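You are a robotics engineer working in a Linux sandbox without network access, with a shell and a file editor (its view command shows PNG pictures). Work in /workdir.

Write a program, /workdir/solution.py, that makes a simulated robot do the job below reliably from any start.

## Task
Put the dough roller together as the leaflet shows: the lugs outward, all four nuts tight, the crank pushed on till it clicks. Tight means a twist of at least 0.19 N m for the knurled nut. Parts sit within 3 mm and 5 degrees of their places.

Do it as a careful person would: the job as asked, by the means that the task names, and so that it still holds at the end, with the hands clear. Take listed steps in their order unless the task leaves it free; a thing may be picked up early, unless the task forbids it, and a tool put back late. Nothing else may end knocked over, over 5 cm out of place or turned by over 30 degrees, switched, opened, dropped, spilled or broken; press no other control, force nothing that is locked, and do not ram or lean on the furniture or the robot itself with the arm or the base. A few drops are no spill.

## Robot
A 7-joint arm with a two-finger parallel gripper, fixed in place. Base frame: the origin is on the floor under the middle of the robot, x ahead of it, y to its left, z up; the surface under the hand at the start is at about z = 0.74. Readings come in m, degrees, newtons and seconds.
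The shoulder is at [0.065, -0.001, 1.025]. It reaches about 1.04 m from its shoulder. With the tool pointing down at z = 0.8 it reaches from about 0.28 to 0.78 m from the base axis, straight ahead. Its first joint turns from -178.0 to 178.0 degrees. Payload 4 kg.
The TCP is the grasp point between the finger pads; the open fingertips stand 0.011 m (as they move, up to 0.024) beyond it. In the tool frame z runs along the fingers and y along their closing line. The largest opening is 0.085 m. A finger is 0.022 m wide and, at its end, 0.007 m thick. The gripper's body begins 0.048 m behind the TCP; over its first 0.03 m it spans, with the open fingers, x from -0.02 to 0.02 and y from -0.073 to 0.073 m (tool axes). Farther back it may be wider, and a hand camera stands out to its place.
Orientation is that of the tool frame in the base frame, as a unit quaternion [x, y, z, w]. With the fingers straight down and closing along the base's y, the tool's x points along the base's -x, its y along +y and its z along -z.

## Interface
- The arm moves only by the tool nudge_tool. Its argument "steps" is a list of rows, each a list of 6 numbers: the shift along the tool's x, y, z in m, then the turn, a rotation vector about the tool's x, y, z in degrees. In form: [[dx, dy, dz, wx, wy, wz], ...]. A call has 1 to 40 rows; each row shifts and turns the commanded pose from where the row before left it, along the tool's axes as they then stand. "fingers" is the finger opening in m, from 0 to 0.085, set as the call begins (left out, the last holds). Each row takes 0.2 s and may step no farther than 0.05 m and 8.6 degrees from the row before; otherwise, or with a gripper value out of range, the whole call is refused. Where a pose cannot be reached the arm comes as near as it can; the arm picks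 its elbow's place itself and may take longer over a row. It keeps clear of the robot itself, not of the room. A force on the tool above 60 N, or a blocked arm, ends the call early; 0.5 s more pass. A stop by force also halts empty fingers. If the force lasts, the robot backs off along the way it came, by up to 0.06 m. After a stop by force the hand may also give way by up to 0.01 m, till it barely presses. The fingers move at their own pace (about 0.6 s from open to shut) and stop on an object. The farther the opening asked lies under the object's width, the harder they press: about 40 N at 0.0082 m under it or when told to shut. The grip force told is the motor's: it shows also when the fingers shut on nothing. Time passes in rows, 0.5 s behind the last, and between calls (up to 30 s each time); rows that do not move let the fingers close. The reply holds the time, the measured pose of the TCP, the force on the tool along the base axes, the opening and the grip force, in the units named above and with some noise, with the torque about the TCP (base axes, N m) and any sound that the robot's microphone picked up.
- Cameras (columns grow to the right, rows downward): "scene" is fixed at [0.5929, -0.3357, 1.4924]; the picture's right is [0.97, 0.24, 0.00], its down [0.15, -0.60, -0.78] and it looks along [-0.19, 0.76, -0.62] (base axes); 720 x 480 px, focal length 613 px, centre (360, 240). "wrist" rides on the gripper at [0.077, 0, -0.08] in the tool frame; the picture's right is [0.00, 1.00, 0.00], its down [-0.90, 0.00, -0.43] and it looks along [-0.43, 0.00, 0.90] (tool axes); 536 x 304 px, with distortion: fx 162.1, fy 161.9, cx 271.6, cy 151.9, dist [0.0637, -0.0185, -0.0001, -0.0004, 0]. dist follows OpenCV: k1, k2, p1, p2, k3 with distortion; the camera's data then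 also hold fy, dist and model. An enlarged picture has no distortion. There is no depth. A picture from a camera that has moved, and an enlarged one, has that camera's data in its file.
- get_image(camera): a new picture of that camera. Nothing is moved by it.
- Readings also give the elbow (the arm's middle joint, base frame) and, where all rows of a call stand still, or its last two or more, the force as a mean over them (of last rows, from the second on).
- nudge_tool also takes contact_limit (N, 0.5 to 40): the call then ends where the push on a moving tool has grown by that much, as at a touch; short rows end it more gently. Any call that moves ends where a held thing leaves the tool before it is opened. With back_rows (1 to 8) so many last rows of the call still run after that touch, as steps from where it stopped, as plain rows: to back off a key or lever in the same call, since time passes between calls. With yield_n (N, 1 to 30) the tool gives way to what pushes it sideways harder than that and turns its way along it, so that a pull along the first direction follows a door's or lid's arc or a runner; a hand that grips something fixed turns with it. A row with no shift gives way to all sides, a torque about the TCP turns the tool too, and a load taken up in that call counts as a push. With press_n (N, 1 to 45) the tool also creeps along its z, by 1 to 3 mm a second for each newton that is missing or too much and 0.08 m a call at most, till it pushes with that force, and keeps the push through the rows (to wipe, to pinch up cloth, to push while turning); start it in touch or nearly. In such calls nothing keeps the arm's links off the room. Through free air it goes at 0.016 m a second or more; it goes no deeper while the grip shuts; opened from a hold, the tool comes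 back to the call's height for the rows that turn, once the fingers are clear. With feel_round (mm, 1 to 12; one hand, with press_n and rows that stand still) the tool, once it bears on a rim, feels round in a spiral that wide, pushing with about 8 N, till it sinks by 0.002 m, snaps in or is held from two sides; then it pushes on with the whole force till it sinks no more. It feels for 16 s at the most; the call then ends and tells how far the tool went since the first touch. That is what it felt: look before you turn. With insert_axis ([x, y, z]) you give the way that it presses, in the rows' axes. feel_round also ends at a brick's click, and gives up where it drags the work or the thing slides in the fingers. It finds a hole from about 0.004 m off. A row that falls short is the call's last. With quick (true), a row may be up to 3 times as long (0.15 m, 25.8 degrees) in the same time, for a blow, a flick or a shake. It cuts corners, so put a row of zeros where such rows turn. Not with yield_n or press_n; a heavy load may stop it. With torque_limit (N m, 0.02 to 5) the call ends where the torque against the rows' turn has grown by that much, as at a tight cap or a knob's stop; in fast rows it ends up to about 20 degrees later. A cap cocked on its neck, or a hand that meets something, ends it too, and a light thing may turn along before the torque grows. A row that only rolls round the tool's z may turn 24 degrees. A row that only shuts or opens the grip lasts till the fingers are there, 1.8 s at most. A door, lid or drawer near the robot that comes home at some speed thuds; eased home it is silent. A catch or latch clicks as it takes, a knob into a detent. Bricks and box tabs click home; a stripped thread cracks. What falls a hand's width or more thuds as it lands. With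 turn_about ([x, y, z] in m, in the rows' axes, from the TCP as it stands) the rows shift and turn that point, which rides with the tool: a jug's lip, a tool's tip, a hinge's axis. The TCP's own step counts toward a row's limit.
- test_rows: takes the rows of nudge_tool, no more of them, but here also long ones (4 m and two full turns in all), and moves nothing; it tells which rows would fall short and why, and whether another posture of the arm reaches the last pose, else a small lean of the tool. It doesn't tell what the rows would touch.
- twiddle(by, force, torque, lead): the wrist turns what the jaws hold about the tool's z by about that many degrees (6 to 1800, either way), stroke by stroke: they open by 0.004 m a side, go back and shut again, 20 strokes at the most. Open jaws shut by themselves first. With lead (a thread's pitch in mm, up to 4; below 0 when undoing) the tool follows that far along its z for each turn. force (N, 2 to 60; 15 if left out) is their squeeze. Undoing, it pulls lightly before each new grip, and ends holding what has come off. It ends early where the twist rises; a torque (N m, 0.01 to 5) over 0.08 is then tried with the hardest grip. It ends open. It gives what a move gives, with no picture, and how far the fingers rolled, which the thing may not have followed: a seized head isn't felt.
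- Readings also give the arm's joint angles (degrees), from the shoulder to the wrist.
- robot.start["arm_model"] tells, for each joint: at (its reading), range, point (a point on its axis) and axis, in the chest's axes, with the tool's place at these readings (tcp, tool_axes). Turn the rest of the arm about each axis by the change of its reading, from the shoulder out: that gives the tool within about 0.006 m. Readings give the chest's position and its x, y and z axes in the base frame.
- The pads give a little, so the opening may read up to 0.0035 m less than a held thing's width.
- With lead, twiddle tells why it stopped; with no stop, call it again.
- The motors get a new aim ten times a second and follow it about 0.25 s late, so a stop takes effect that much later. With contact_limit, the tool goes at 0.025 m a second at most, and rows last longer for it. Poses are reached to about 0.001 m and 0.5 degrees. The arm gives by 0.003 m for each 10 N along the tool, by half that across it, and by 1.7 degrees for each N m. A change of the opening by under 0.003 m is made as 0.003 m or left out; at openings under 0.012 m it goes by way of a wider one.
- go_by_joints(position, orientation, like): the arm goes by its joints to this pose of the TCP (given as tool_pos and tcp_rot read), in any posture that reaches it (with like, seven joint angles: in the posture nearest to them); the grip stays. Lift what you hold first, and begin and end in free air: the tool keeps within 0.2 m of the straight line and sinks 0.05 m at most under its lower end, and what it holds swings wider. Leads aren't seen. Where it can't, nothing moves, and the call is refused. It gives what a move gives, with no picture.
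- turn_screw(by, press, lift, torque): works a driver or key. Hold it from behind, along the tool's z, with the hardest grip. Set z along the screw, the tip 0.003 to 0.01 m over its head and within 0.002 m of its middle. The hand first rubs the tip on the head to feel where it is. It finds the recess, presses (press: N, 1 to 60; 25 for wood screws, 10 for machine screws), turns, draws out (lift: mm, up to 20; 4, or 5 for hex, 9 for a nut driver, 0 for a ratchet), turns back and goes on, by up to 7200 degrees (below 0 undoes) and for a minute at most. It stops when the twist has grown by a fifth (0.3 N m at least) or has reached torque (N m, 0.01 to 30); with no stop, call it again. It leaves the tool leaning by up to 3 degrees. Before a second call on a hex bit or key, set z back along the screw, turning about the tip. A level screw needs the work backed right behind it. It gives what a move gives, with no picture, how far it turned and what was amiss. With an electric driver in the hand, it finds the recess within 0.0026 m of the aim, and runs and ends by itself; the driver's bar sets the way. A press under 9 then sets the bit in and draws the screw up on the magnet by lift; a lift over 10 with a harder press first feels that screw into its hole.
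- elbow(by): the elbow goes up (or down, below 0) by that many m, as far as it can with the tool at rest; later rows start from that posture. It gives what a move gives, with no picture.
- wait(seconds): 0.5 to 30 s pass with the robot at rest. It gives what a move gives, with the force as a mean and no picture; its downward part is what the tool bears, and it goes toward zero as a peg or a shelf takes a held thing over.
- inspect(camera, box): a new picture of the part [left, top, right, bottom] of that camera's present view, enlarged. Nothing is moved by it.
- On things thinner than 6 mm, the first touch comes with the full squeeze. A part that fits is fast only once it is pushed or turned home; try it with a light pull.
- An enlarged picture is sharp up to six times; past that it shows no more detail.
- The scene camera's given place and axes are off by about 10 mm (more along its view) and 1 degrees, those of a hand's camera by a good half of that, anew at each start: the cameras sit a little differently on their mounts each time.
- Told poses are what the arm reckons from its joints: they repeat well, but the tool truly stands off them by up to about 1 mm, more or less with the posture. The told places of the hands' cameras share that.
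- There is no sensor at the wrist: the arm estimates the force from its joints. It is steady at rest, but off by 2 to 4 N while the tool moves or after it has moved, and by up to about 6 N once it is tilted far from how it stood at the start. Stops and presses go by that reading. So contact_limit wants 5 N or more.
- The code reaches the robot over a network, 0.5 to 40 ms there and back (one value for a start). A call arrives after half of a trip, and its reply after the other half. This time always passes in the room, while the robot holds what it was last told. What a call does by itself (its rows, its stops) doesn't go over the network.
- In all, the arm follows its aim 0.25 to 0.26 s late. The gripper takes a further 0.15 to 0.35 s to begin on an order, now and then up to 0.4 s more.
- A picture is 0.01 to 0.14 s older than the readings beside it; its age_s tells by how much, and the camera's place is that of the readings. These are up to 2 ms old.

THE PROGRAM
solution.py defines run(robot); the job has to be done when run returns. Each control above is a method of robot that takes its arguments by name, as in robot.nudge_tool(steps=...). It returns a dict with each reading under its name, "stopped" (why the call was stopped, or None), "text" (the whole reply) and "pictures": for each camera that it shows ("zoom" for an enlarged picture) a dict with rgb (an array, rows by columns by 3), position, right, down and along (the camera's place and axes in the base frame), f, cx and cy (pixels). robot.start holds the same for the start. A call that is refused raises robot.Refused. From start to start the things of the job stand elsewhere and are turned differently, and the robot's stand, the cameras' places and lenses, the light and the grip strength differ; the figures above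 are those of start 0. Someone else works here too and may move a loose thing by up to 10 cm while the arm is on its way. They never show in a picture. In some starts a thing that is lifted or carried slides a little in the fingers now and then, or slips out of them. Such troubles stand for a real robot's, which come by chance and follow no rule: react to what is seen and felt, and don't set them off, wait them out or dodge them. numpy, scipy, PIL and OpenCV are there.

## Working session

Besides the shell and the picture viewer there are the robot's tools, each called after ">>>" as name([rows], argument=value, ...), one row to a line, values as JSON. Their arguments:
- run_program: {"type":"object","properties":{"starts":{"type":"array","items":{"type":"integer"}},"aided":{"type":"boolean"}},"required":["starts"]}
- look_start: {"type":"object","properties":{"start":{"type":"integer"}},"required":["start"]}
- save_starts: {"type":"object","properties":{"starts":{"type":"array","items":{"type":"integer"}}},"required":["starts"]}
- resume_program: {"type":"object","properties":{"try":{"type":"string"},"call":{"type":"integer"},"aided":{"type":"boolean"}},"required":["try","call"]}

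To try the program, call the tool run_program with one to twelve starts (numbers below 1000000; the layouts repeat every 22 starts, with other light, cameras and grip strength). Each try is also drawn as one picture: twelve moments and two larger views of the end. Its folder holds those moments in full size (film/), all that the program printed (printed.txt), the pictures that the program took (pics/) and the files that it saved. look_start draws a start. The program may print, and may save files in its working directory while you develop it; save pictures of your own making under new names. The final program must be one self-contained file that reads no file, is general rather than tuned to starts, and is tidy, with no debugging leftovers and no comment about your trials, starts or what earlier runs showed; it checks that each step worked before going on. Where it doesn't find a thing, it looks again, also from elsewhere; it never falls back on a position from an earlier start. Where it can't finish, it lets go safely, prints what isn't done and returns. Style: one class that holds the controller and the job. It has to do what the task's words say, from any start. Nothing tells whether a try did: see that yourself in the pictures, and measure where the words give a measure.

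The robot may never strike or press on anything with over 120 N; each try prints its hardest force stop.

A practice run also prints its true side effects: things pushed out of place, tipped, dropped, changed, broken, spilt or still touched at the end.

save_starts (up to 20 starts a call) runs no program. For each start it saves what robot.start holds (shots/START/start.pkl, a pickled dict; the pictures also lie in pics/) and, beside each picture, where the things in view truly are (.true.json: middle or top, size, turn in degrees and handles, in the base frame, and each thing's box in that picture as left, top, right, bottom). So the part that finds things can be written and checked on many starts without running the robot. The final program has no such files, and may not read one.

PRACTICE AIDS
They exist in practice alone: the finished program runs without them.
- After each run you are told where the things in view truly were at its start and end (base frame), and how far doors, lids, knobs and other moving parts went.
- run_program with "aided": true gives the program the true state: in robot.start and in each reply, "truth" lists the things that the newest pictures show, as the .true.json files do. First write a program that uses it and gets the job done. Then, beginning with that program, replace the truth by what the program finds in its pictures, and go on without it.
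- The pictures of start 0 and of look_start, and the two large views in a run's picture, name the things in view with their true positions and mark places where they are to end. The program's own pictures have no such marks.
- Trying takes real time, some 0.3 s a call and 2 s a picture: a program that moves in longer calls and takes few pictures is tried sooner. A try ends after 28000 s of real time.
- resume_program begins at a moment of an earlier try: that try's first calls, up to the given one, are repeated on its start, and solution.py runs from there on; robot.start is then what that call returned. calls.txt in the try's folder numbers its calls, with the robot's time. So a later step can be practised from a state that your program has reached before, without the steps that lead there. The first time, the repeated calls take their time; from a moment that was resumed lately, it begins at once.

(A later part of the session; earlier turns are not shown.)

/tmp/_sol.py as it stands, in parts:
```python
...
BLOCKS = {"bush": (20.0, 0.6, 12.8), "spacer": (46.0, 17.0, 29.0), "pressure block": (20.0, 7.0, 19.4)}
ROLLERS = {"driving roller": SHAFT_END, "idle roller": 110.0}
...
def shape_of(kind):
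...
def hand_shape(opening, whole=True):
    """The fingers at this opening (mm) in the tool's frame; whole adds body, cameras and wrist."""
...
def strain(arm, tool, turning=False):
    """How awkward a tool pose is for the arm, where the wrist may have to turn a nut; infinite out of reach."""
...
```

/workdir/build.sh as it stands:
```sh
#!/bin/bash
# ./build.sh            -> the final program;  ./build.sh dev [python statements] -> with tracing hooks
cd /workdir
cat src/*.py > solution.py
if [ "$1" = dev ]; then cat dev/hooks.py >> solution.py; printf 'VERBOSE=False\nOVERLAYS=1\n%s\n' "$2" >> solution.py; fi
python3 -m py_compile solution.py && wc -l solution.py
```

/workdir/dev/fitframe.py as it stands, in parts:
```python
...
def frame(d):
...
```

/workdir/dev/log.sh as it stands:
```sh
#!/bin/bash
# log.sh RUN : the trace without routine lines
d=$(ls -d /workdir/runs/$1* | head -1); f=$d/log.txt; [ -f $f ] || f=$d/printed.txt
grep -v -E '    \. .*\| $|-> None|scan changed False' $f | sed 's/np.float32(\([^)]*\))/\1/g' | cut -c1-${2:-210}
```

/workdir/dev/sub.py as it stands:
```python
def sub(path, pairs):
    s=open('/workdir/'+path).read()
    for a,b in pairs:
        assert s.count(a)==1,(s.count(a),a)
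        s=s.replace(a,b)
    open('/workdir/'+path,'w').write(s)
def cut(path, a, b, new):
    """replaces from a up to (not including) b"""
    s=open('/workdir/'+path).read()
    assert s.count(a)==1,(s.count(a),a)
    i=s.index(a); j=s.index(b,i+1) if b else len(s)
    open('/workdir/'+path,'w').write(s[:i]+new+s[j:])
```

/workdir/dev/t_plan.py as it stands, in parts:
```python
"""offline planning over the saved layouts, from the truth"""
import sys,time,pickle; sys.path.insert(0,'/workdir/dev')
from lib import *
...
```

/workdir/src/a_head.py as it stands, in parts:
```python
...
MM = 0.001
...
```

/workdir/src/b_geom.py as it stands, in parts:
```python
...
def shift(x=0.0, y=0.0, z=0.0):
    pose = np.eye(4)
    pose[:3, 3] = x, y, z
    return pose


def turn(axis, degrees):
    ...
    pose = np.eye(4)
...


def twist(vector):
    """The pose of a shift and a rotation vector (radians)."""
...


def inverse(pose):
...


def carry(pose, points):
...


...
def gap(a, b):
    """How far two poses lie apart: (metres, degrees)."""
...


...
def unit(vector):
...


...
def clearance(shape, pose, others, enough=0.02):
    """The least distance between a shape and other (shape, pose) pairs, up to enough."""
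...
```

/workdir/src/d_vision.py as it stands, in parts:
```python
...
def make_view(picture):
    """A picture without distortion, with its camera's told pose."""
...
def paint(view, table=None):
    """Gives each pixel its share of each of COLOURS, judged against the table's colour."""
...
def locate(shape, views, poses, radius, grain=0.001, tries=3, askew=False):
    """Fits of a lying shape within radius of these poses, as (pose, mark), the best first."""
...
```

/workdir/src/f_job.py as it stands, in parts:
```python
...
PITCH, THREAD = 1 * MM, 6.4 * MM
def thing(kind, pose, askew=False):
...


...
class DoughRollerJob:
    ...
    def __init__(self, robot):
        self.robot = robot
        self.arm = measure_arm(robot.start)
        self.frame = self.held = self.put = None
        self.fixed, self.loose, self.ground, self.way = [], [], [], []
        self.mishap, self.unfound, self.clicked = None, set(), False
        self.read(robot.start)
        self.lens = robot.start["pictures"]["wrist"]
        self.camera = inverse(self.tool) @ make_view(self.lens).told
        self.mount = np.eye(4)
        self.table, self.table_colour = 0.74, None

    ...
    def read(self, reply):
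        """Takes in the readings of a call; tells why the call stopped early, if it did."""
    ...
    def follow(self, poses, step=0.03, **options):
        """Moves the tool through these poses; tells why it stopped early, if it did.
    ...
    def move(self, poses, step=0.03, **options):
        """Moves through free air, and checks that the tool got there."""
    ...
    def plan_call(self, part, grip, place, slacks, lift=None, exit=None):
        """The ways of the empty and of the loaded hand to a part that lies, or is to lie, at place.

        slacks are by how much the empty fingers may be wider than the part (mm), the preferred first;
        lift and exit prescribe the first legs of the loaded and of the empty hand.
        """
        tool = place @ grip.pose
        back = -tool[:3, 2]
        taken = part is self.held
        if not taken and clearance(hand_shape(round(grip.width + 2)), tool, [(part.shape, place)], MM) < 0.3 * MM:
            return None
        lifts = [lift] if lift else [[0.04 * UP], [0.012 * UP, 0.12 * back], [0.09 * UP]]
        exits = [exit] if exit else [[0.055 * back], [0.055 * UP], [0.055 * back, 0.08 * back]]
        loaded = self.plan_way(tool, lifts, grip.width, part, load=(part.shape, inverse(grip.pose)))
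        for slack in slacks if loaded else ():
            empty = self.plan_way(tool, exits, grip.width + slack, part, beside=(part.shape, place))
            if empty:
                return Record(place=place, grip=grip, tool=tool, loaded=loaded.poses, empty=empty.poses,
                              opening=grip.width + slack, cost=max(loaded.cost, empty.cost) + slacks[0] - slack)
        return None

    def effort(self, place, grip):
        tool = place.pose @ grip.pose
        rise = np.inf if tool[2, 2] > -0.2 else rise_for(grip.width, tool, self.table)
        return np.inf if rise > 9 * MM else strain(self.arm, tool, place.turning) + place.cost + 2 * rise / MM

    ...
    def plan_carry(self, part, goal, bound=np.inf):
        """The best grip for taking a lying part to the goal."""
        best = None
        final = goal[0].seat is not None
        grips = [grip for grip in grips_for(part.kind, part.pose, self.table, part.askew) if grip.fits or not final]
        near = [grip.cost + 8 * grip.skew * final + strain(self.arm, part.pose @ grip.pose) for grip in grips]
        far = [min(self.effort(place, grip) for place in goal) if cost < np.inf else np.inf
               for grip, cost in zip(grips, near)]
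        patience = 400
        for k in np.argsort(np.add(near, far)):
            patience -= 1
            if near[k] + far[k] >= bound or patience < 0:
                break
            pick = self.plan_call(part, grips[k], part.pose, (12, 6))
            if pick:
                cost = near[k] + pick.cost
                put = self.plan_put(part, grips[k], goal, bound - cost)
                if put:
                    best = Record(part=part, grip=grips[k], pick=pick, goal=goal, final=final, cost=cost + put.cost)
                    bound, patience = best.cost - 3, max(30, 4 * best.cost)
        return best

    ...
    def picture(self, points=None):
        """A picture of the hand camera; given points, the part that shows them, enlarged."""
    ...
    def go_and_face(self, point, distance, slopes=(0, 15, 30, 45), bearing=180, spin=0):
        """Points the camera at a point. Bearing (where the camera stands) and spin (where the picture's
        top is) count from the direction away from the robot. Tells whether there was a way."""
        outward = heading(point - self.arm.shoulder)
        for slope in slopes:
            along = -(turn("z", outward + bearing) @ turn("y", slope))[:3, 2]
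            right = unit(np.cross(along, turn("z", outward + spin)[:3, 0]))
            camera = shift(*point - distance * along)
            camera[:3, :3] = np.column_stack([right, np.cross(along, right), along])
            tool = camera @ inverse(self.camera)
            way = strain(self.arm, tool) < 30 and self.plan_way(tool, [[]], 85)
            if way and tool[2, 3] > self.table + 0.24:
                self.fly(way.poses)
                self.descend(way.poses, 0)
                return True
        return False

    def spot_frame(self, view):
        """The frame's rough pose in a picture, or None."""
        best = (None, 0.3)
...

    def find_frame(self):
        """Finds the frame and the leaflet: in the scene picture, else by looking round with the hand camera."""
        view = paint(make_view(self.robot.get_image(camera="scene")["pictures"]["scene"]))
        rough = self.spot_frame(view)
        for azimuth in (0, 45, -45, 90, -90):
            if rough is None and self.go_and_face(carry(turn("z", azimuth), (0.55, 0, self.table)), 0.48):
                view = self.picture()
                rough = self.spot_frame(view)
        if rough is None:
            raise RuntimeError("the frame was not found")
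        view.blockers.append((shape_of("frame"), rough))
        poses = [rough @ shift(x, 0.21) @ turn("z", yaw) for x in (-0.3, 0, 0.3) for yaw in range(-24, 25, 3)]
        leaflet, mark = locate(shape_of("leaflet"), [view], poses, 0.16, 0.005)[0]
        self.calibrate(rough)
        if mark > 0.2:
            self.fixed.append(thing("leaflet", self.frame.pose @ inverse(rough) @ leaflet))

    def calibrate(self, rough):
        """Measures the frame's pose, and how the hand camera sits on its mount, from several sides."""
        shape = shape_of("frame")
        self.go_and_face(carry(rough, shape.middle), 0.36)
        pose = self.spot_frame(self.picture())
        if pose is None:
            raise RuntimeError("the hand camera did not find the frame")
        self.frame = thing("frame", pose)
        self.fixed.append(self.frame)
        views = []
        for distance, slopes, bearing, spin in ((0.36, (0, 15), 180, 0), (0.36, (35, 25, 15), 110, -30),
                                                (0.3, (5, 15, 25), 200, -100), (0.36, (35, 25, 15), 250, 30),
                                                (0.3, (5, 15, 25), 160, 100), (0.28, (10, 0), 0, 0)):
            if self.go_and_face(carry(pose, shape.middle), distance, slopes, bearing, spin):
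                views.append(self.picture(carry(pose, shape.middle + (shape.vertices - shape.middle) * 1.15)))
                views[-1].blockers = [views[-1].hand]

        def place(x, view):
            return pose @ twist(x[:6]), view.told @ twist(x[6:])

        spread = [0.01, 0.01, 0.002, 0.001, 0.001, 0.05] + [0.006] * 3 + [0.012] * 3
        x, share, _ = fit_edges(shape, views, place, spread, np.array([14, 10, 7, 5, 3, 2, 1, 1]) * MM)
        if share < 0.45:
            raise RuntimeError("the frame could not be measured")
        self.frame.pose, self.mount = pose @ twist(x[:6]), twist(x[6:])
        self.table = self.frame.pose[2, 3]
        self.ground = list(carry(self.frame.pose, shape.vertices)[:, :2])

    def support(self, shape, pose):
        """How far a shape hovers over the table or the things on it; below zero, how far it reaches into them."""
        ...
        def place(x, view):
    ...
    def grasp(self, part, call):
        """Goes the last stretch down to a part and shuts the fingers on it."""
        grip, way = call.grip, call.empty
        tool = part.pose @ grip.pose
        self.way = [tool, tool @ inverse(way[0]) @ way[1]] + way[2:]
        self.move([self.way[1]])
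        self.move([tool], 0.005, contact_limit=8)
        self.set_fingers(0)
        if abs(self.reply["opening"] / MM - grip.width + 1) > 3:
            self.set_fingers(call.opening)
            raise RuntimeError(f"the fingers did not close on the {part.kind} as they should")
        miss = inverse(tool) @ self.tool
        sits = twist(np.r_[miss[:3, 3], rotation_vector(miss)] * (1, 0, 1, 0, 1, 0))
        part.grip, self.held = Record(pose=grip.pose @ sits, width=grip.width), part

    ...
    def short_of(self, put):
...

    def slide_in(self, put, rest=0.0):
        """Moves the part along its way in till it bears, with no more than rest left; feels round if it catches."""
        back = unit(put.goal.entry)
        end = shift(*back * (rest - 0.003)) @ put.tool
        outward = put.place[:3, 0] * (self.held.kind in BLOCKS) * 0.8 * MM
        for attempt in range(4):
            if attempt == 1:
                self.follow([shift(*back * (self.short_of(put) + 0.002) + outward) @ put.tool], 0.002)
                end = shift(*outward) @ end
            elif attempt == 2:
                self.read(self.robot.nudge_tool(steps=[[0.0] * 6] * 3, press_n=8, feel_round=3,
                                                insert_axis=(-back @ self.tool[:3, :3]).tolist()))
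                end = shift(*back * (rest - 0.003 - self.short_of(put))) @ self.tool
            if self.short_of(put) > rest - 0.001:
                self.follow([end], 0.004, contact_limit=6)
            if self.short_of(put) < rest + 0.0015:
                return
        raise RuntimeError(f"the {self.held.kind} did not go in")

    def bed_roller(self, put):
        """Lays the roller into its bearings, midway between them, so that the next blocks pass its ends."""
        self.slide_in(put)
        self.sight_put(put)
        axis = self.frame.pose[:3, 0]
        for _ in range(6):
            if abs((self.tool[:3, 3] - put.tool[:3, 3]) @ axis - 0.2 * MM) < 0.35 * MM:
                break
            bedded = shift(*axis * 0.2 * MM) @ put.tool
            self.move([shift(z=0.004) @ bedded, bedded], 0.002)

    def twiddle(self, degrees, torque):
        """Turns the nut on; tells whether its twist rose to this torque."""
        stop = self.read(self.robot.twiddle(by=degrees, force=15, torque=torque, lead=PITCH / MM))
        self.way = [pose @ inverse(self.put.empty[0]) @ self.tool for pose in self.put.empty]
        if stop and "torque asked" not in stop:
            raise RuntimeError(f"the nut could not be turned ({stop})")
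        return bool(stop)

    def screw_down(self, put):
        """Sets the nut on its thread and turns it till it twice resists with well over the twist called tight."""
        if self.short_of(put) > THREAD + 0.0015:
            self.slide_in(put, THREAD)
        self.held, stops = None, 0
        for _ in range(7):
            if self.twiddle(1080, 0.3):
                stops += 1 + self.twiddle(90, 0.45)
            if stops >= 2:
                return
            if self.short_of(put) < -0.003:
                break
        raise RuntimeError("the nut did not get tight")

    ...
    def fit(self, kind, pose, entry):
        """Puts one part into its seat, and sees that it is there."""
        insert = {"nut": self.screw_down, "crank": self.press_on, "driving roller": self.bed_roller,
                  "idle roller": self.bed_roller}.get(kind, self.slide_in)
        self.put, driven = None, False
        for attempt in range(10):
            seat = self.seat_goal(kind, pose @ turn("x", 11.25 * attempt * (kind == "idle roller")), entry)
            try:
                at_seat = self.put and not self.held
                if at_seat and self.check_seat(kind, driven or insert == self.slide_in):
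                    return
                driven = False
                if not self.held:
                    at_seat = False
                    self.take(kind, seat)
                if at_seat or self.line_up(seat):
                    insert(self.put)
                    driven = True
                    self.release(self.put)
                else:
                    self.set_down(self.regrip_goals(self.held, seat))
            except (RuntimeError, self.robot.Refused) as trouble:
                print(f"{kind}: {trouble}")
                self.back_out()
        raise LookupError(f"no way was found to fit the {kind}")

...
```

View /workdir/runs/018_start13/film.png

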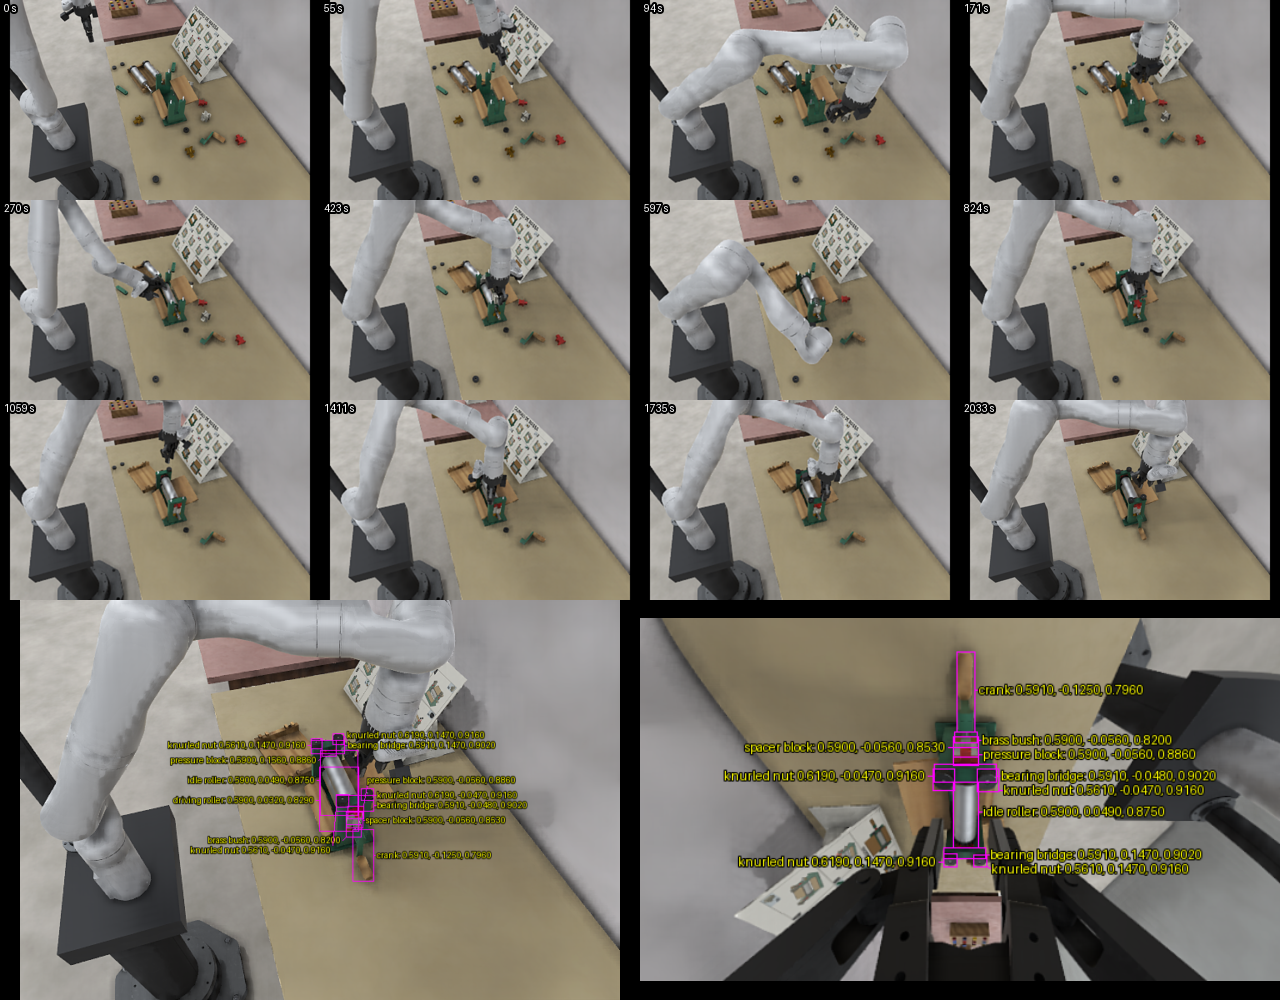

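```bash
cd /workdir && for s in 8 9 12 13 14 18; do echo "--- $s"; dev/log.sh 018_start$s 400 | grep -E 'twiddle' | sed -E "s/ +\. twiddle 0 \{'by': ([0-9]+).0.*op/ by \1 op/" | cut -c1-200; done | head -120
```

```text
--- 8
[417|119] by 1080 op 0.0383 0.1 j [72.0, 38.0, 41.0, 80.0, -25.0, 71.0, -176.0] | fingers rolled: 1000.0 / strokes: 6
[418|119] by 1080 op 0.0383 0.2 j [74.0, 38.0, 43.0, 80.0, -26.0, 70.0, -175.0] | fingers rolled: 900.0 / strokes: 6
[419|119] by 1080 opped: the twist at the wrist rose to the torque asked for
[420|119] by 90 op 0.0383 0.1 j [64.0, 35.0, 24.0, 80.0, -14.0, 68.0, -136.0] | fingers rolled: 90.0 / strokes: 3
[421|119] by 1080 opped: the twist at the wrist rose to the torque asked for
[422|119] by 90 op 0.0383 0.0 j [61.0, 35.0, 19.0, 79.0, -11.0, 67.0, -113.0] | fingers rolled: 90.0 / strokes: 3
[448|125] by 1080 op 0.0383 0.2 j [91.0, 44.0, 74.0, 93.0, -44.0, 77.0, -175.0] | fingers rolled: 1020.0 / strokes: 6
[449|125] by 1080 op 0.0383 0.0 j [91.0, 44.0, 74.0, 92.0, -44.0, 78.0, -175.0] | fingers rolled: 720.0 / strokes: 5
[450|125] by 1080 opped: the twist at the wrist rose to the torque asked for
[451|125] by 90 op 0.0383 0.0 j [71.0, 30.0, 34.0, 92.0, -18.0, 64.0, -149.0] | fingers rolled: 90.0 / strokes: 3
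[452|125] by 1080 opped: the twist at the wrist rose to the torque asked for
[453|125] by 90 opped: the twist at the wrist rose to the torque asked for
[497|135] by 1080 op 0.0383 0.1 j [59.0, 39.0, 56.0, 86.0, -32.0, 73.0, -175.0] | fingers rolled: 1000.0 / strokes: 6
[498|135] by 1080 op 0.0383 0.0 j [59.0, 39.0, 55.0, 86.0, -31.0, 72.0, -175.0] | fingers rolled: 720.0 / strokes: 5
[499|135] by 1080 opped: the twist at the wrist rose to the torque asked for
[500|135] by 90 opped: the twist at the wrist rose to the torque asked for
[545|144] by 1080 op 0.0392 0.0 j [53.0, 42.0, 44.0, 74.0, -26.0, 75.0, -175.0] | fingers rolled: 990.0 / strokes: 6
[546|144] by 1080 op 0.0383 0.1 j [53.0, 42.0, 44.0, 74.0, -26.0, 75.0, -176.0] | fingers rolled: 900.0 / strokes: 6
[547|144] by 1080 opped: the twist at the wrist rose to the torque asked for
[548|144] by 90 opped: the twist at the wrist rose to the torque asked for
--- 9
[480|132] by 1080 op 0.0384 0.1 j [61.0, 43.0, 35.0, 68.0, -24.0, 76.0, -168.0] | fingers rolled: 980.0 / strokes: 6
[481|132] by 1080 op 0.0384 0.1 j [61.0, 42.0, 33.0, 69.0, -22.0, 74.0, -169.0] | fingers rolled: 720.0 / strokes: 5
[482|132] by 1080 opped: the twist at the wrist rose to the torque asked for
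[483|132] by 90 op 0.0384 0.2 j [58.0, 41.0, 26.0, 70.0, -18.0, 73.0, -145.0] | fingers rolled: 90.0 / strokes: 3
[484|132] by 1080 opped: the twist at the wrist rose to the torque asked for
[485|132] by 90 op 0.0384 0.2 j [54.0, 40.0, 20.0, 70.0, -13.0, 72.0, -122.0] | fingers rolled: 90.0 / strokes: 2
[516|141] by 1080 op 0.0384 0.1 j [76.0, 40.0, 46.0, 79.0, -24.0, 72.0, -175.0] | fingers rolled: 1000.0 / strokes: 6
[517|141] by 1080 op 0.0384 0.1 j [77.0, 40.0, 46.0, 79.0, -25.0, 72.0, -175.0] | fingers rolled: 720.0 / strokes: 5
[518|141] by 1080 opped: the twist at the wrist rose to the torque asked for
[519|141] by 90 op 0.0384 0.1 j [69.0, 37.0, 31.0, 79.0, -14.0, 68.0, -152.0] | fingers rolled: 90.0 / strokes: 3
[520|141] by 1080 opped: the twist at the wrist rose to the torque asked for
[521|141] by 90 opped: the twist at the wrist rose to the torque asked for
[552|146] by 1080 op 0.0388 0.0 j [81.0, 46.0, 89.0, 105.0, -47.0, 79.0, -176.0] | fingers rolled: 1020.0 / strokes: 6
[553|146] by 1080 op 0.0388 0.0 j [81.0, 46.0, 90.0, 105.0, -47.0, 80.0, -175.0] | fingers rolled: 720.0 / strokes: 5
[554|146] by 1080 opped: the twist at the wrist rose to the torque asked for
[555|146] by 90 op 0.0384 0.1 j [56.0, 22.0, 35.0, 104.0, -14.0, 59.0, -135.0] | fingers rolled: 90.0 / strokes: 3
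[556|146] by 1080 opped: the twist at the wrist rose to the torque asked for
[557|146] by 90 opped: the twist at the wrist rose to the torque asked for
[588|152] by 1080 op 0.0388 0.0 j [68.0, 40.0, 70.0, 95.0, -39.0, 74.0, -175.0] | fingers rolled: 1010.0 / strokes: 6
[589|152] by 1080 op 0.0388 0.1 j [67.0, 40.0, 70.0, 95.0, -39.0, 73.0, -175.0] | fingers rolled: 720.0 / strokes: 5
[590|152] by 1080 opped: the twist at the wrist rose to the torque asked for
[591|152] by 90 op 0.0384 0.1 j [56.0, 31.0, 46.0, 94.0, -23.0, 65.0, -158.0] | fingers rolled: 90.0 / strokes: 2
[592|152] by 1080 opped: the twist at the wrist rose to the torque asked for
[593|152] by 90 op 0.0384 0.2 j [66.0, 39.0, 67.0, 95.0, -37.0, 72.0, -175.0] | fingers rolled: 90.0 / strokes: 2
--- 12
[381|111] by 1080 op 0.0392 0.1 j [74.0, 38.0, 35.0, 77.0, -22.0, 72.0, -173.0] | fingers rolled: 990.0 / strokes: 6
[382|111] by 1080 op 0.0384 0.1 j [72.0, 37.0, 32.0, 78.0, -20.0, 70.0, -174.0] | fingers rolled: 900.0 / strokes: 6
[383|111] by 1080 opped: the twist at the wrist rose to the torque asked for
[384|111] by 90 opped: the twist at the wrist rose to the torque asked for
[410|117] by 1080 op 0.0389 0.1 j [96.0, 42.0, 70.0, 91.0, -40.0, 75.0, -175.0] | fingers rolled: 1010.0 / strokes: 6
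[411|117] by 1080 op 0.0389 0.0 j [95.0, 42.0, 68.0, 91.0, -39.0, 75.0, -176.0] | fingers rolled: 720.0 / strokes: 5
[412|117] by 1080 opped: the twist at the wrist rose to the torque asked for
[413|117] by 90 opped: the twist at the wrist rose to the torque asked for
[441|123] by 1080 op 0.0384 0.0 j [74.0, 45.0, 74.0, 90.0, -42.0, 78.0, -176.0] | fingers rolled: 1020.0 / strokes: 6
[442|123] by 1080 op 0.0384 0.1 j [74.0, 46.0, 75.0, 90.0, -43.0, 78.0, -175.0] | fingers rolled: 720.0 / strokes: 5
[443|123] by 1080 opped: the twist at the wrist rose to the torque asked for
[444|123] by 90 opped: the twist at the wrist rose to the torque asked for
[487|131] by 1080 op 0.0384 0.1 j [57.0, 40.0, 42.0, 77.0, -26.0, 74.0, -174.0] | fingers rolled: 1000.0 / strokes: 6
[488|131] by 1080 op 0.0384 0.0 j [55.0, 39.0, 39.0, 77.0, -25.0, 72.0, -175.0] | fingers rolled: 900.0 / strokes: 6
[489|131] by 1080 opped: the twist at the wrist rose to the torque asked for
[490|131] by 90 op 0.0375 0.2 j [48.0, 37.0, 26.0, 77.0, -17.0, 70.0, -130.0] | fingers rolled: 90.0 / strokes: 2
[491|131] by 1080 opped: the twist at the wrist rose to the torque asked for
[492|131] by 90 opped: the twist at the wrist rose to the torque asked for
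--- 13
[459|125] by 1080 op 0.038 0.1 j [34.0, 45.0, 41.0, 67.0, -28.0, 78.0, -167.0] | fingers rolled: 980.0 / strokes: 6
[460|125] by 1080 op 0.038 0.1 j [32.0, 44.0, 37.0, 66.0, -26.0, 77.0, -158.0] | fingers rolled: 890.0 / strokes: 6
[461|125] by 1080 opped: the twist at the wrist rose to the torque asked for
[462|125] by 90 opped: the twist at the wrist rose to the torque asked for
[489|130] by 1080 op 0.038 0.0 j [42.0, 39.0, 47.0, 80.0, -29.0, 73.0, -174.0] | fingers rolled: 990.0 / strokes: 6
[490|130] by 1080 op 0.038 0.0 j [42.0, 39.0, 46.0, 80.0, -28.0, 72.0, -175.0] | fingers rolled: 900.0 / strokes: 6
[491|130] by 1080 opped: the twist at the wrist rose to the torque asked for
[492|130] by 90 opped: the twist at the wrist rose to the torque asked for
[525|138] by 1080 op 0.038 0.1 j [26.0, 39.0, 54.0, 85.0, -32.0, 72.0, -174.0] | fingers rolled: 1000.0 / strokes: 6
[526|138] by 1080 op 0.038 0.1 j [24.0, 38.0, 52.0, 85.0, -32.0, 72.0, -174.0] | fingers rolled: 900.0 / strokes: 6
[527|138] by 1080 opped: the twist at the wrist rose to the torque asked for
[528|138] by 90 opped: the twist at the wrist rose to the torque asked for
[570|146] by 1080 op 0.0388 0.0 j [18.0, 44.0, 47.0, 72.0, -32.0, 77.0, -168.0] | fingers rolled: 990.0 / strokes: 6
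[571|146] by 1080 op 0.0388 0.1 j [19.0, 44.0, 46.0, 71.0, -30.0, 77.0, -169.0] | fingers rolled: 720.0 / strokes: 5
[572|146] by 1080 opped: the twist at the wrist rose to the torque asked for
[573|146] by 90 opped: the twist at the wrist rose to the torque asked for
--- 14
[402|117] by 1080 op 0.0389 0.0 j [62.0, 45.0, 36.0, 65.0, -23.0, 78.0, -170.0] | fingers rolled: 980.0 / strokes: 6
[403|117] by 1080 op 0.0392 0.0 j [61.0, 44.0, 34.0, 66.0, -21.0, 77.0, -171.0] | fingers rolled: 720.0 / strokes: 5
[404|117] by 1080 opped: the twist at the wrist rose to the torque asked for
[405|117] by 90 opped: the twist at the wrist rose to the torque asked for
[429|122] by 1080 op 0.0384 0.1 j [66.0, 37.0, 40.0, 81.0, -24.0, 70.0, -174.0] | fingers rolled: 990.0 / strokes: 6
[430|122] by 1080 op 0.0384 0.1 j [74.0, 41.0, 56.0, 82.0, -35.0, 74.0, -175.0] | fingers rolled: 730.0 / strokes: 5
[431|122] by 1080 opped: the twist at the wrist rose to the torque asked for
[432|122] by 90 opped: the twist at the wrist rose to the torque asked for
[457|127] by 1080 op 0.0392 0.0 j [46.0, 43.0, 43.0, 72.0, -26.0, 76.0, -170.0] | fingers rolled: 990.0 / strokes: 6
[458|127] by 1080 op 0.0384 0.0 j [45.0, 43.0, 41.0, 72.0, -25.0, 75.0, -171.0] | fingers rolled: 900.0 / strokes: 6
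[459|127] by 1080 opped: the twist at the wrist rose to the torque asked for
[460|127] by 90 op 0.0384 0.1 j [42.0, 42.0, 34.0, 71.0, -20.0, 74.0, -150.0] | fingers rolled: 90.0 / strokes: 3
[461|127] by 1080 opped: the twist at the wrist rose to the torque asked for
[462|127] by 90 opped: the twist at the wrist rose to the torque asked for
[490|133] by 1080 op 0.0392 0.1 j [40.0, 49.0, 36.0, 56.0, -26.0, 82.0, -167.0] | fingers rolled: 980.0 / strokes: 6
[491|133] by 1080 op 0.0384 0.0 j [39.0, 49.0, 32.0, 56.0, -23.0, 81.0, -159.0] | fingers rolled: 890.0 / strokes: 6
[492|133] by 1080 opped: the twist at the wrist rose to the torque asked for
[493|133] by 90 opped: the twist at the wrist rose to the torque asked for
--- 18
[396|111] by 1080 op 0.0384 0.0 j [41.0, 57.0, 20.0, 34.0, -23.0, 83.0, -155.0] | fingers rolled: 740.0 / strokes: 7
[397|111] by 1080 opped: the grip shut on nothing
[407|112] by 1080 opped: the grip shut on nothing
[417|113] by 1080 opped: the grip shut on nothing
[427|114] by 1080 opped: the twist at the wrist rose to the torque asked for
[428|114] by 90 opped: the twist at the wrist rose to the torque asked for
[452|119] by 1080 op 0.0384 0.1 j [49.0, 59.0, 25.0, 32.0, -18.0, 92.0, -162.0] | fingers rolled: 980.0 / strokes: 6
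[453|119] by 1080 op 0.0384 0.1 j [48.0, 58.0, 20.0, 32.0, -15.0, 91.0, -154.0] | fingers rolled: 710.0 / strokes: 5
[454|119] by 1080 opped: the twist at the wrist rose to the torque asked for
[455|119] by 90 opped: the twist at the wrist rose to the torque asked for
[482|124] by 1080 op 0.0381 0.1 j [47.0, 43.0, 41.0, 71.0, -28.0, 76.0, -173.0] | fingers rolled: 990.0 / strokes: 6
[483|124] by 1080 op 0.0381 0.0 j [45.0, 42.0, 37.0, 71.0, -25.0, 74.0, -166.0] | fingers rolled: 890.0 / strokes: 6
[484|124] by 1080 opped: the twist at the wrist rose to the torque asked for
[485|124] by 90 opped: the twist at the wrist rose to the torque asked for
[591|153] by 1080 op 0.0384 0.0 j [38.0, 49.0, 35.0, 57.0, -26.0, 81.0, -165.0] | fingers rolled: 980.0 / strokes: 6
[592|153] by 1080 op 0.0381 0.0 j [38.0, 48.0, 32.0, 58.0, -23.0, 79.0, -157.0] | fingers rolled: 890.0 / strokes: 6
[593|153] by 1080 opped: the twist at the wrist rose to the torque asked for
[594|153] by 90 opped: the twist at the wrist rose to the torque asked for
```

```bash
cd /workdir && cat > /tmp/e1.py <<'EOF'
import sys; sys.path.insert(0,'/workdir/dev')
from sub import sub, cut
sub('src/f_job.py',[
("""        self.fixed, self.loose, self.ground, self.way = [], [], [], []
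""","""        self.fixed, self.loose, self.ground, self.way, self.bad_grips = [], [], [], [], []
"""),
("""        if not taken and clearance(hand_shape(round(grip.width + 2)), tool, [(part.shape, place)], MM) < 0.3 * MM:
""","""        if not taken and clearance(hand_shape(round(grip.width + 4)), tool, [(part.shape, place)], 2 * MM) < 1.5 * MM:
"""),
("""        near = [grip.cost + 8 * grip.skew * final + strain(self.arm, part.pose @ grip.pose) for grip in grips]
""","""        near = [grip.cost + 8 * grip.skew * final + self.reluctance(part.pose @ grip.pose) for grip in grips]
"""),
("""    def effort(self, place, grip):
""","""    def reluctance(self, tool):
        \"\"\"The cost of taking hold with the tool in this pose: more, where a grip like it has failed.\"\"\"
        gaps = [gap(tool, other) for other in self.bad_grips]
        return strain(self.arm, tool) + 25 * sum(distance < 0.005 and angle < 12 for distance, angle in gaps)

    def effort(self, place, grip):
"""),
("""        self.move([self.way[1]])
        self.move([tool], 0.005, contact_limit=8)
""","""        self.bad_grips.append(tool)
        self.move([self.way[1]])
        self.move([tool], 0.005, contact_limit=8)
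"""),
("""        miss = inverse(tool) @ self.tool
        sits""","""        self.bad_grips.pop()
        miss = inverse(tool) @ self.tool
        sits"""),
("""        stop = self.read(self.robot.twiddle(by=degrees, force=15, torque=torque, lead=PITCH / MM))
        self.way = [pose @ inverse(self.put.empty[0]) @ self.tool for pose in self.put.empty]
        if stop and "torque asked" not in stop:
            raise RuntimeError(f"the nut could not be turned ({stop})")
        return bool(stop)
""","""        start = self.tool
        stop = self.read(self.robot.twiddle(by=degrees, force=15, torque=torque, lead=PITCH / MM))
        self.way = [pose @ inverse(self.put.empty[0]) @ self.tool for pose in self.put.empty]
        if stop and "torque asked" not in stop:
            raise RuntimeError(f"the nut could not be turned ({stop})")
        if self.short_of(self.put) > THREAD or self.tool[2, 3] > start[2, 3] + 1.5 * MM:
            level = shift(z=min(start[2, 3] - self.put.tool[2, 3], THREAD / 2)) @ self.put.tool
            self.move([shift(*level[:3, 3] - self.tool[:3, 3]) @ self.tool], 0.003)
        return bool(stop)
"""),
('''        """Turns the nut on; tells whether its twist rose to this torque."""''',
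 '''        """Turns the nut on; tells whether its twist rose to this torque. A hand that crept up goes down again."""'''),
("""        for _ in range(7):
            if self.twiddle(1080, 0.3):
""","""        for _ in range(16):
            if self.twiddle(360, 0.3):
"""),
("for attempt in range(10):","for attempt in range(12):"),
])
cut('src/f_job.py','    def slide_in(self, put, rest=0.0):','    def bed_roller(', '''    def way_round(self, put):
        """The way to shift a part that has caught: a block outward, a roller off its gear or off its collar."""
        if self.held.kind in ROLLERS:
            return self.frame.pose[:3, 0] * (1 if self.short_of(put) > 0.018 else -1)
        return put.place[:3, 0] * (self.held.kind in BLOCKS)

    def slide_in(self, put, rest=0.0):
        """Moves the part along its way in till it bears, with no more than rest left; feels round if it catches."""
        back = unit(put.goal.entry)
        line = put.tool
        for attempt in range(5):
            if attempt in (1, 3):
                line = shift(*self.way_round(put) * 0.8 * MM) @ line
                self.follow([shift(*back * (self.short_of(put) + 0.002)) @ line], 0.002)
            elif attempt == 2:
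                self.read(self.robot.nudge_tool(steps=[[0.0] * 6] * 3, press_n=8, feel_round=3,
                                                insert_axis=(-back @ self.tool[:3, :3]).tolist()))
                line = shift(*-back * self.short_of(put)) @ self.tool
            if self.short_of(put) > rest - 0.001:
                self.follow([shift(*back * (rest - 0.003)) @ line], 0.004, contact_limit=6)
            if self.short_of(put) < rest + 0.0015:
                return
        raise RuntimeError(f"the {self.held.kind} did not go in")

''')
cut('src/f_job.py','    def find_frame(self):','    def calibrate(', '''    def find_frame(self):
        """Finds the frame and the leaflet: in the scene picture, else by looking round with the hand camera."""
        for azimuth in (None, 20, 60, -20, 100, -60):
            if azimuth is None:
                view = paint(make_view(self.robot.get_image(camera="scene")["pictures"]["scene"]))
            elif self.go_and_face(carry(turn("z", azimuth), (0.55, 0, self.table)), 0.48):
                view = self.picture()
            rough = self.spot_frame(view)
            if rough is not None and self.calibrate(rough):
                break
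        else:
            raise LookupError("the frame was not found")
        view.blockers.append((shape_of("frame"), rough))
        poses = [rough @ shift(x, 0.21) @ turn("z", yaw) for x in (-0.3, 0, 0.3) for yaw in range(-24, 25, 3)]
        leaflet, mark = locate(shape_of("leaflet"), [view], poses, 0.16, 0.005)[0]
        if mark > 0.2:
            self.fixed.append(thing("leaflet", self.frame.pose @ inverse(rough) @ leaflet))

''')
sub('src/f_job.py',[
('''        """Measures the frame's pose, and how the hand camera sits on its mount, from several sides."""
        shape = shape_of("frame")
''','''        """Measures the frame, and how the hand camera sits on its mount, from several sides; tells if it could."""
        shape = shape_of("frame")
'''),
('''            raise RuntimeError("the hand camera did not find the frame")
        self.frame = thing("frame", pose)
        self.fixed.append(self.frame)
''','''            return False
'''),
('''            raise RuntimeError("the frame could not be measured")
        self.frame.pose, self.mount = pose @ twist(x[:6]), twist(x[6:])
''','''            return False
        self.frame, self.mount = thing("frame", pose @ twist(x[:6])), twist(x[6:])
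        self.fixed.append(self.frame)
'''),
('''        self.ground = list(carry(self.frame.pose, shape.vertices)[:, :2])
''','''        self.ground = list(carry(self.frame.pose, shape.vertices)[:, :2])
        return True
'''),
])
EOF
python3 /tmp/e1.py && ./build.sh dev && cat dev/t_plan.py | head -60; cat dev/lib.py | head -60
```

```text
1939 solution.py
"""offline planning over the saved layouts, from the truth"""
import sys,time,pickle; sys.path.insert(0,'/workdir/dev')
from lib import *
globals().update(load_src())
F=pickle.load(open('dev/frames.pkl','rb'))
KIND={'brass bush':'bush','spacer block':'spacer','pressure block':'pressure block','knurled nut':'nut','bearing bridge':'bridge','crank':'crank','driving roller':'driving roller','idle roller':'idle roller','roller cradle':'cradle'}
def true_pose(t):
    k=KIND[t['name']]; c=t['centre']; y=t['yaw']
    if k in BLOCKS: return shift(c[0],c[1],.74)@turn('z',y)@shift(-.009)
    if k in ('nut','bridge','cradle'): return shift(c[0],c[1],.74)@turn('z',y)
    if k in ROLLERS: return shift(c[0],c[1],.774)@turn('z',y+90)@shift(-.019*(k=='driving roller'))
    return shift(c[0],c[1],.752)@turn('z',y-90)@shift(*-shape_of('crank').middle)
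def describe(job,tool):
    j=posture(job.arm,tool); z=job.frame.pose[:3,:3].T@-tool[:3,2]
    return f"lean {angle_between(tool[:3,2],-UP):.0f}->{heading(z):.0f} j4 {j[3]:.0f} j7 {j[6]:.0f}"
class Fake: pass
def layout(s):
    r=Fake(); r.start=pickle.load(open(f'shots/{s}/start.pkl','rb'))
    job=DoughRollerJob(r)
    P=F[s].copy(); P=shift(*P[:2,3],.74)@turn('z',45*round(heading(P[:3,0])/45))
    job.frame=thing('frame',P); job.fixed=[job.frame,thing('leaflet',P@shift(-.28,.2))]
    job.ground=list(carry(P,job.frame.shape.vertices)[:,:2])
    T={}
    for c in ('scene','wrist'):
        for t in json.load(open(f'shots/{s}/pics/000_{c}.true.json'))['things']: T[tuple(np.round(t['centre'],3))]=t
    for t in T.values():
        k=KIND[t['name']]
        if k=='cradle': continue
        job.loose.append(thing(k,true_pose(t))); job.ground.append(np.array(t['centre'][:2]))
        if k=='driving roller': job.fixed.append(thing('cradle',true_pose(t)@shift(0,.045,-.034)))
    return job
def upto(job,kind,n=0):
    """everything before the nth part of this kind is fitted"""
    for k in STEPS:
        for i,(pose,entry) in enumerate(seats_for(k)):
            if k==kind and i==n: return job.seat_goal(k,pose,entry)
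            job.fixed.append(thing(k,job.frame.pose@pose))
        job.loose=[p for p in job.loose if p.kind!=k]
def play(s,only=STEPS):
    job=layout(s); P=job.frame.pose
    print('== start',s)
    for kind in STEPS:
        for pose,entry in seats_for(kind):
            place=P@pose
            seat=job.seat_goal(kind,pose,entry)
            if kind not in only: job.loose=[p for p in job.loose if p.kind!=kind]
            for it in range(4):
                if not any(p.kind==kind for p in job.loose): break
                t0=time.time(); plan=job.choose(kind,seat)
                if plan is None: print(f'  {kind}: NO PLAN {time.time()-t0:.1f}s',[(carry(inverse(P),p.pose[:3,3])[:2].round(3),np.hypot(*(p.pose[:2,3]-(.06,0))).round(2)) for p in job.loose if p.kind==kind]); break
                put=job.plan_put(plan.part,plan.grip,plan.goal)
                print(f"  {kind:15s} {'seat ' if plan.final else 'STAGE'} w{plan.grip.width:.0f} cost {plan.cost:.0f} | pick r{np.hypot(*(plan.part.pose[:2,3]-(.06,0))):.2f} {describe(job,plan.pick.tool)} c{plan.pick.cost:.0f} | put {describe(job,put.tool)} c{put.cost:.0f} | {time.time()-t0:.1f}s",flush=True)
                plan.part.pose=put.place; plan.part.regrips+=1
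                if plan.final:
                    job.loose=[p for p in job.loose if p is not plan.part]; break
            job.fixed.append(thing(kind,place))
if __name__=='__main__' and len(sys.argv)>1:
    only=[a for a in sys.argv[1:] if not a.isdigit()] or STEPS
    for s in [int(a) for a in sys.argv[1:] if a.isdigit()]: play(s,only)
import glob,json,os,sys
import numpy as np, cv2
from PIL import Image
NS={}
def load_src(names=None):
    src=''.join(open(f).read() for f in sorted(glob.glob('/workdir/src/*.py')) if names is None or os.path.basename(f)[0] in names)
    open('/tmp/_sol.py','w').write(src)
    exec(compile(src,'/tmp/_sol.py','exec'),NS)
    return NS
def pic(run,n,kind=None):
    d=glob.glob(f'/workdir/runs/{run}*')[0] if not run.startswith('/') else run
    f=[g for g in glob.glob(f'{d}/pics/*.png') if int(os.path.basename(g).split('_')[0])==n and (kind is None or kind in g)][0]
    j=json.load(open(f[:-4]+'.json'))
    j={k:(np.array(v) if isinstance(v,list) else v) for k,v in j.items()}
    j['rgb']=np.array(Image.open(f).convert('RGB')); j['name']=os.path.basename(f)
    return j
def tile(ims,out,cols=3):
    h=max(i.shape[0] for i in ims); w=max(i.shape[1] for i in ims)
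    rows=(len(ims)+cols-1)//cols
    M=np.zeros((h*rows,w*cols,3),np.uint8)
    for k,i in enumerate(ims): M[(k//cols)*h:(k//cols)*h+i.shape[0],(k%cols)*w:(k%cols)*w+i.shape[1]]=i
    Image.fromarray(M).save(out)
def overlay(view,items,z=1,crop=None,label=None):
    im=cv2.resize(view.rgb,None,fx=z,fy=z,interpolation=cv2.INTER_CUBIC) if z!=1 else view.rgb.copy()
    for k,(sh,pose) in enumerate(items):
        e=NS['visible_edges'](sh,pose,view,1500)
        for p,o in zip(e.pixels,e.outline):
            q=(p+0.5)*z-0.5
            cv2.circle(im,(int(round(q[0]*16)),int(round(q[1]*16))),10,(255,0,255) if o else (0,255,255),-1,cv2.LINE_AA,4)
    if label: cv2.putText(im,label,(3,12),cv2.FONT_HERSHEY_SIMPLEX,0.4,(255,255,0),1)
    return im
def dimfit(build,dims,free,views,place,spread,x0,reaches,verbose=True):
    """joint fit of pose numbers and dimensions; build(dims)->shape"""
    from scipy.spatial import cKDTree
    g=NS; x=np.array(x0,float); dims=dict(dims); spread=np.array(spread,float)
    for reach in reaches:
        sh=build(dims); D=[]
        key=lambda s:np.c_[s.points*1000,np.abs(s.tangents)*0.3,(s.left+s.right)*0.3]
        for k in free:
            s2=build({**dims,k:dims[k]+0.003})
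            dd,i=cKDTree(key(s2)).query(key(sh)); d=(s2.points[i]-sh.points)/0.003; d[dd>0.02]=0; D.append(d)
        rows=[]
        for v in views:
            pose,v.pose=place(x,v); e=g['visible_edges'](sh,pose,v,800)
            if len(e.points)<6: continue
            px=int(np.clip(np.ceil(reach*np.median(e.scale)),2,45)); off,st=g['edge_peaks'](v,e,px)
            def ac(xx,P):
                po,ca=place(xx,v); return ((g['project'](v,g['carry'](g['inverse'](ca)@po,P))-e.pixels)*e.normals).sum(1)
            J=[ac(x+s,e.points)*1e3 for s in np.diag(spread*1e-3)]+[ac(x,e.points+d[e.index]*1e-3)*1e3*3 for d in D]
            rows.append((np.column_stack(J),off,st,px,e))
        n=len(x)+len(free); mv=np.zeros(n)
        for nar in (0.7,0.5,0.35,0.25):
            H=np.eye(n); b=-(np.r_[x/spread,np.zeros(len(free))]+mv); R=[]
            for J,off,st,px,e in rows:
                m=off-(J@mv)[:,None]; w=st**2/(st**2+36)/(1+(m/max(0.7,px*nar))**2)**2
                pk=np.arange(len(m)),(w*np.sqrt(st)).argmax(1); ww=w[pk]*np.where(e.outline,1,.5)
                H+=J.T@(J*ww[:,None]); b+=J.T@(ww*m[pk]); R.append(np.median(np.abs(m[pk])))
            mv+=np.linalg.solve(H,b)
        x=x+mv[:len(x)]*spread
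        for k,d in zip(free,mv[len(x):]): dims[k]+=3*d
```

```bash
cd /workdir && (timeout 560 python3 dev/t_plan.py 0 1 2 3 4 5 6 7 8 9 > /tmp/p1.txt 2>&1 &) ; timeout 560 python3 dev/t_plan.py 10 11 12 13 14 15 16 17 18 19 > /tmp/p2.txt 2>&1; sleep 5; cat /tmp/p1.txt /tmp/p2.txt | grep -E "==|NO PLAN|crank|Error|cost ([5-9][0-9]|[0-9]{3})" | cut -c1-170
```

```text
== start 0
  pressure block  STAGE w44 cost 57 | pick r0.73 lean 5->-60 j4 30 j7 28 c29 | put lean 5->-125 j4 96 j7 -20 c24 | 2.1s
  crank           seat  w24 cost 22 | pick r0.70 lean 0->90 j4 33 j7 -79 c0 | put lean 0->90 j4 81 j7 -85 c18 | 1.7s
== start 1
  crank           seat  w24 cost 16 | pick r0.67 lean 5->-23 j4 49 j7 -96 c0 | put lean 5->0 j4 91 j7 -78 c13 | 1.4s
== start 2
  crank           seat  w24 cost 16 | pick r0.43 lean 15->26 j4 96 j7 -31 c0 | put lean 15->0 j4 100 j7 -56 c10 | 1.8s
== start 3
  crank           seat  w24 cost 16 | pick r0.56 lean 5->-12 j4 81 j7 -85 c0 | put lean 5->0 j4 93 j7 -83 c13 | 1.9s
== start 4
  crank           seat  w24 cost 36 | pick r0.59 lean 30->-1 j4 68 j7 -56 c17 | put lean 30->0 j4 84 j7 -51 c9 | 3.4s
== start 5
  crank           seat  w24 cost 26 | pick r0.70 lean 30->-24 j4 53 j7 -80 c6 | put lean 30->0 j4 74 j7 -52 c9 | 1.4s
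== start 6
  crank           STAGE w24 cost 25 | pick r0.73 lean 10->-173 j4 30 j7 -68 c0 | put lean 10->-125 j4 114 j7 32 c17 | 5.3s
  crank           seat  w24 cost 13 | pick r0.46 lean 5->55 j4 97 j7 16 c0 | put lean 5->0 j4 71 j7 -56 c12 | 1.7s
== start 7
  crank           seat  w24 cost 17 | pick r0.68 lean 0->127 j4 44 j7 1 c0 | put lean 0->90 j4 74 j7 -48 c17 | 1.2s
== start 8
  crank           seat  w24 cost 16 | pick r0.69 lean 5->-33 j4 43 j7 -90 c0 | put lean 5->0 j4 83 j7 -63 c12 | 1.8s
== start 9
== start 10
  crank           STAGE w24 cost 41 | pick r0.78 lean 15->-172 j4 32 j7 -28 c0 | put lean 15->-170 j4 93 j7 -15 c34 | 3.0s
  crank           seat  w24 cost 12 | pick r0.59 lean 5->10 j4 63 j7 -8 c0 | put lean 5->0 j4 40 j7 -33 c11 | 1.2s
== start 11
  crank           seat  w24 cost 19 | pick r0.69 lean 0->112 j4 38 j7 -49 c0 | put lean 0->90 j4 77 j7 -75 c18 | 1.8s
== start 12
  crank           STAGE w8 cost 24 | pick r0.73 lean 10->-108 j4 30 j7 -3 c0 | put lean 10->-125 j4 106 j7 1 c17 | 3.4s
  crank           seat  w24 cost 16 | pick r0.47 lean 5->-35 j4 101 j7 -81 c0 | put lean 5->0 j4 86 j7 -67 c12 | 1.5s
== start 13
  crank           seat  w24 cost 14 | pick r0.64 lean 5->32 j4 52 j7 -38 c0 | put lean 5->0 j4 83 j7 -74 c13 | 1.4s
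== start 14
  crank           STAGE w8 cost 33 | pick r0.78 lean 25->-87 j4 39 j7 35 c0 | put lean 25->-45 j4 88 j7 126 c23 | 6.5s
  crank           seat  w24 cost 13 | pick r0.50 lean 5->45 j4 88 j7 2 c0 | put lean 5->0 j4 63 j7 -60 c12 | 1.8s
== start 15
  crank           seat  w24 cost 16 | pick r0.64 lean 5->-3 j4 55 j7 -75 c0 | put lean 5->0 j4 95 j7 -78 c13 | 1.4s
== start 16
  crank           seat  w24 cost 16 | pick r0.50 lean 5->28 j4 91 j7 -55 c0 | put lean 5->0 j4 91 j7 -100 c13 | 2.0s
== start 17
  crank           seat  w24 cost 18 | pick r0.58 lean 15->8 j4 69 j7 -57 c1 | put lean 15->0 j4 86 j7 -61 c10 | 2.7s
== start 18
  bush            STAGE w44 cost 61 | pick r0.46 lean 0->-19 j4 103 j7 -135 c0 | put lean 0->100 j4 80 j7 2 c56 | 6.5s
```

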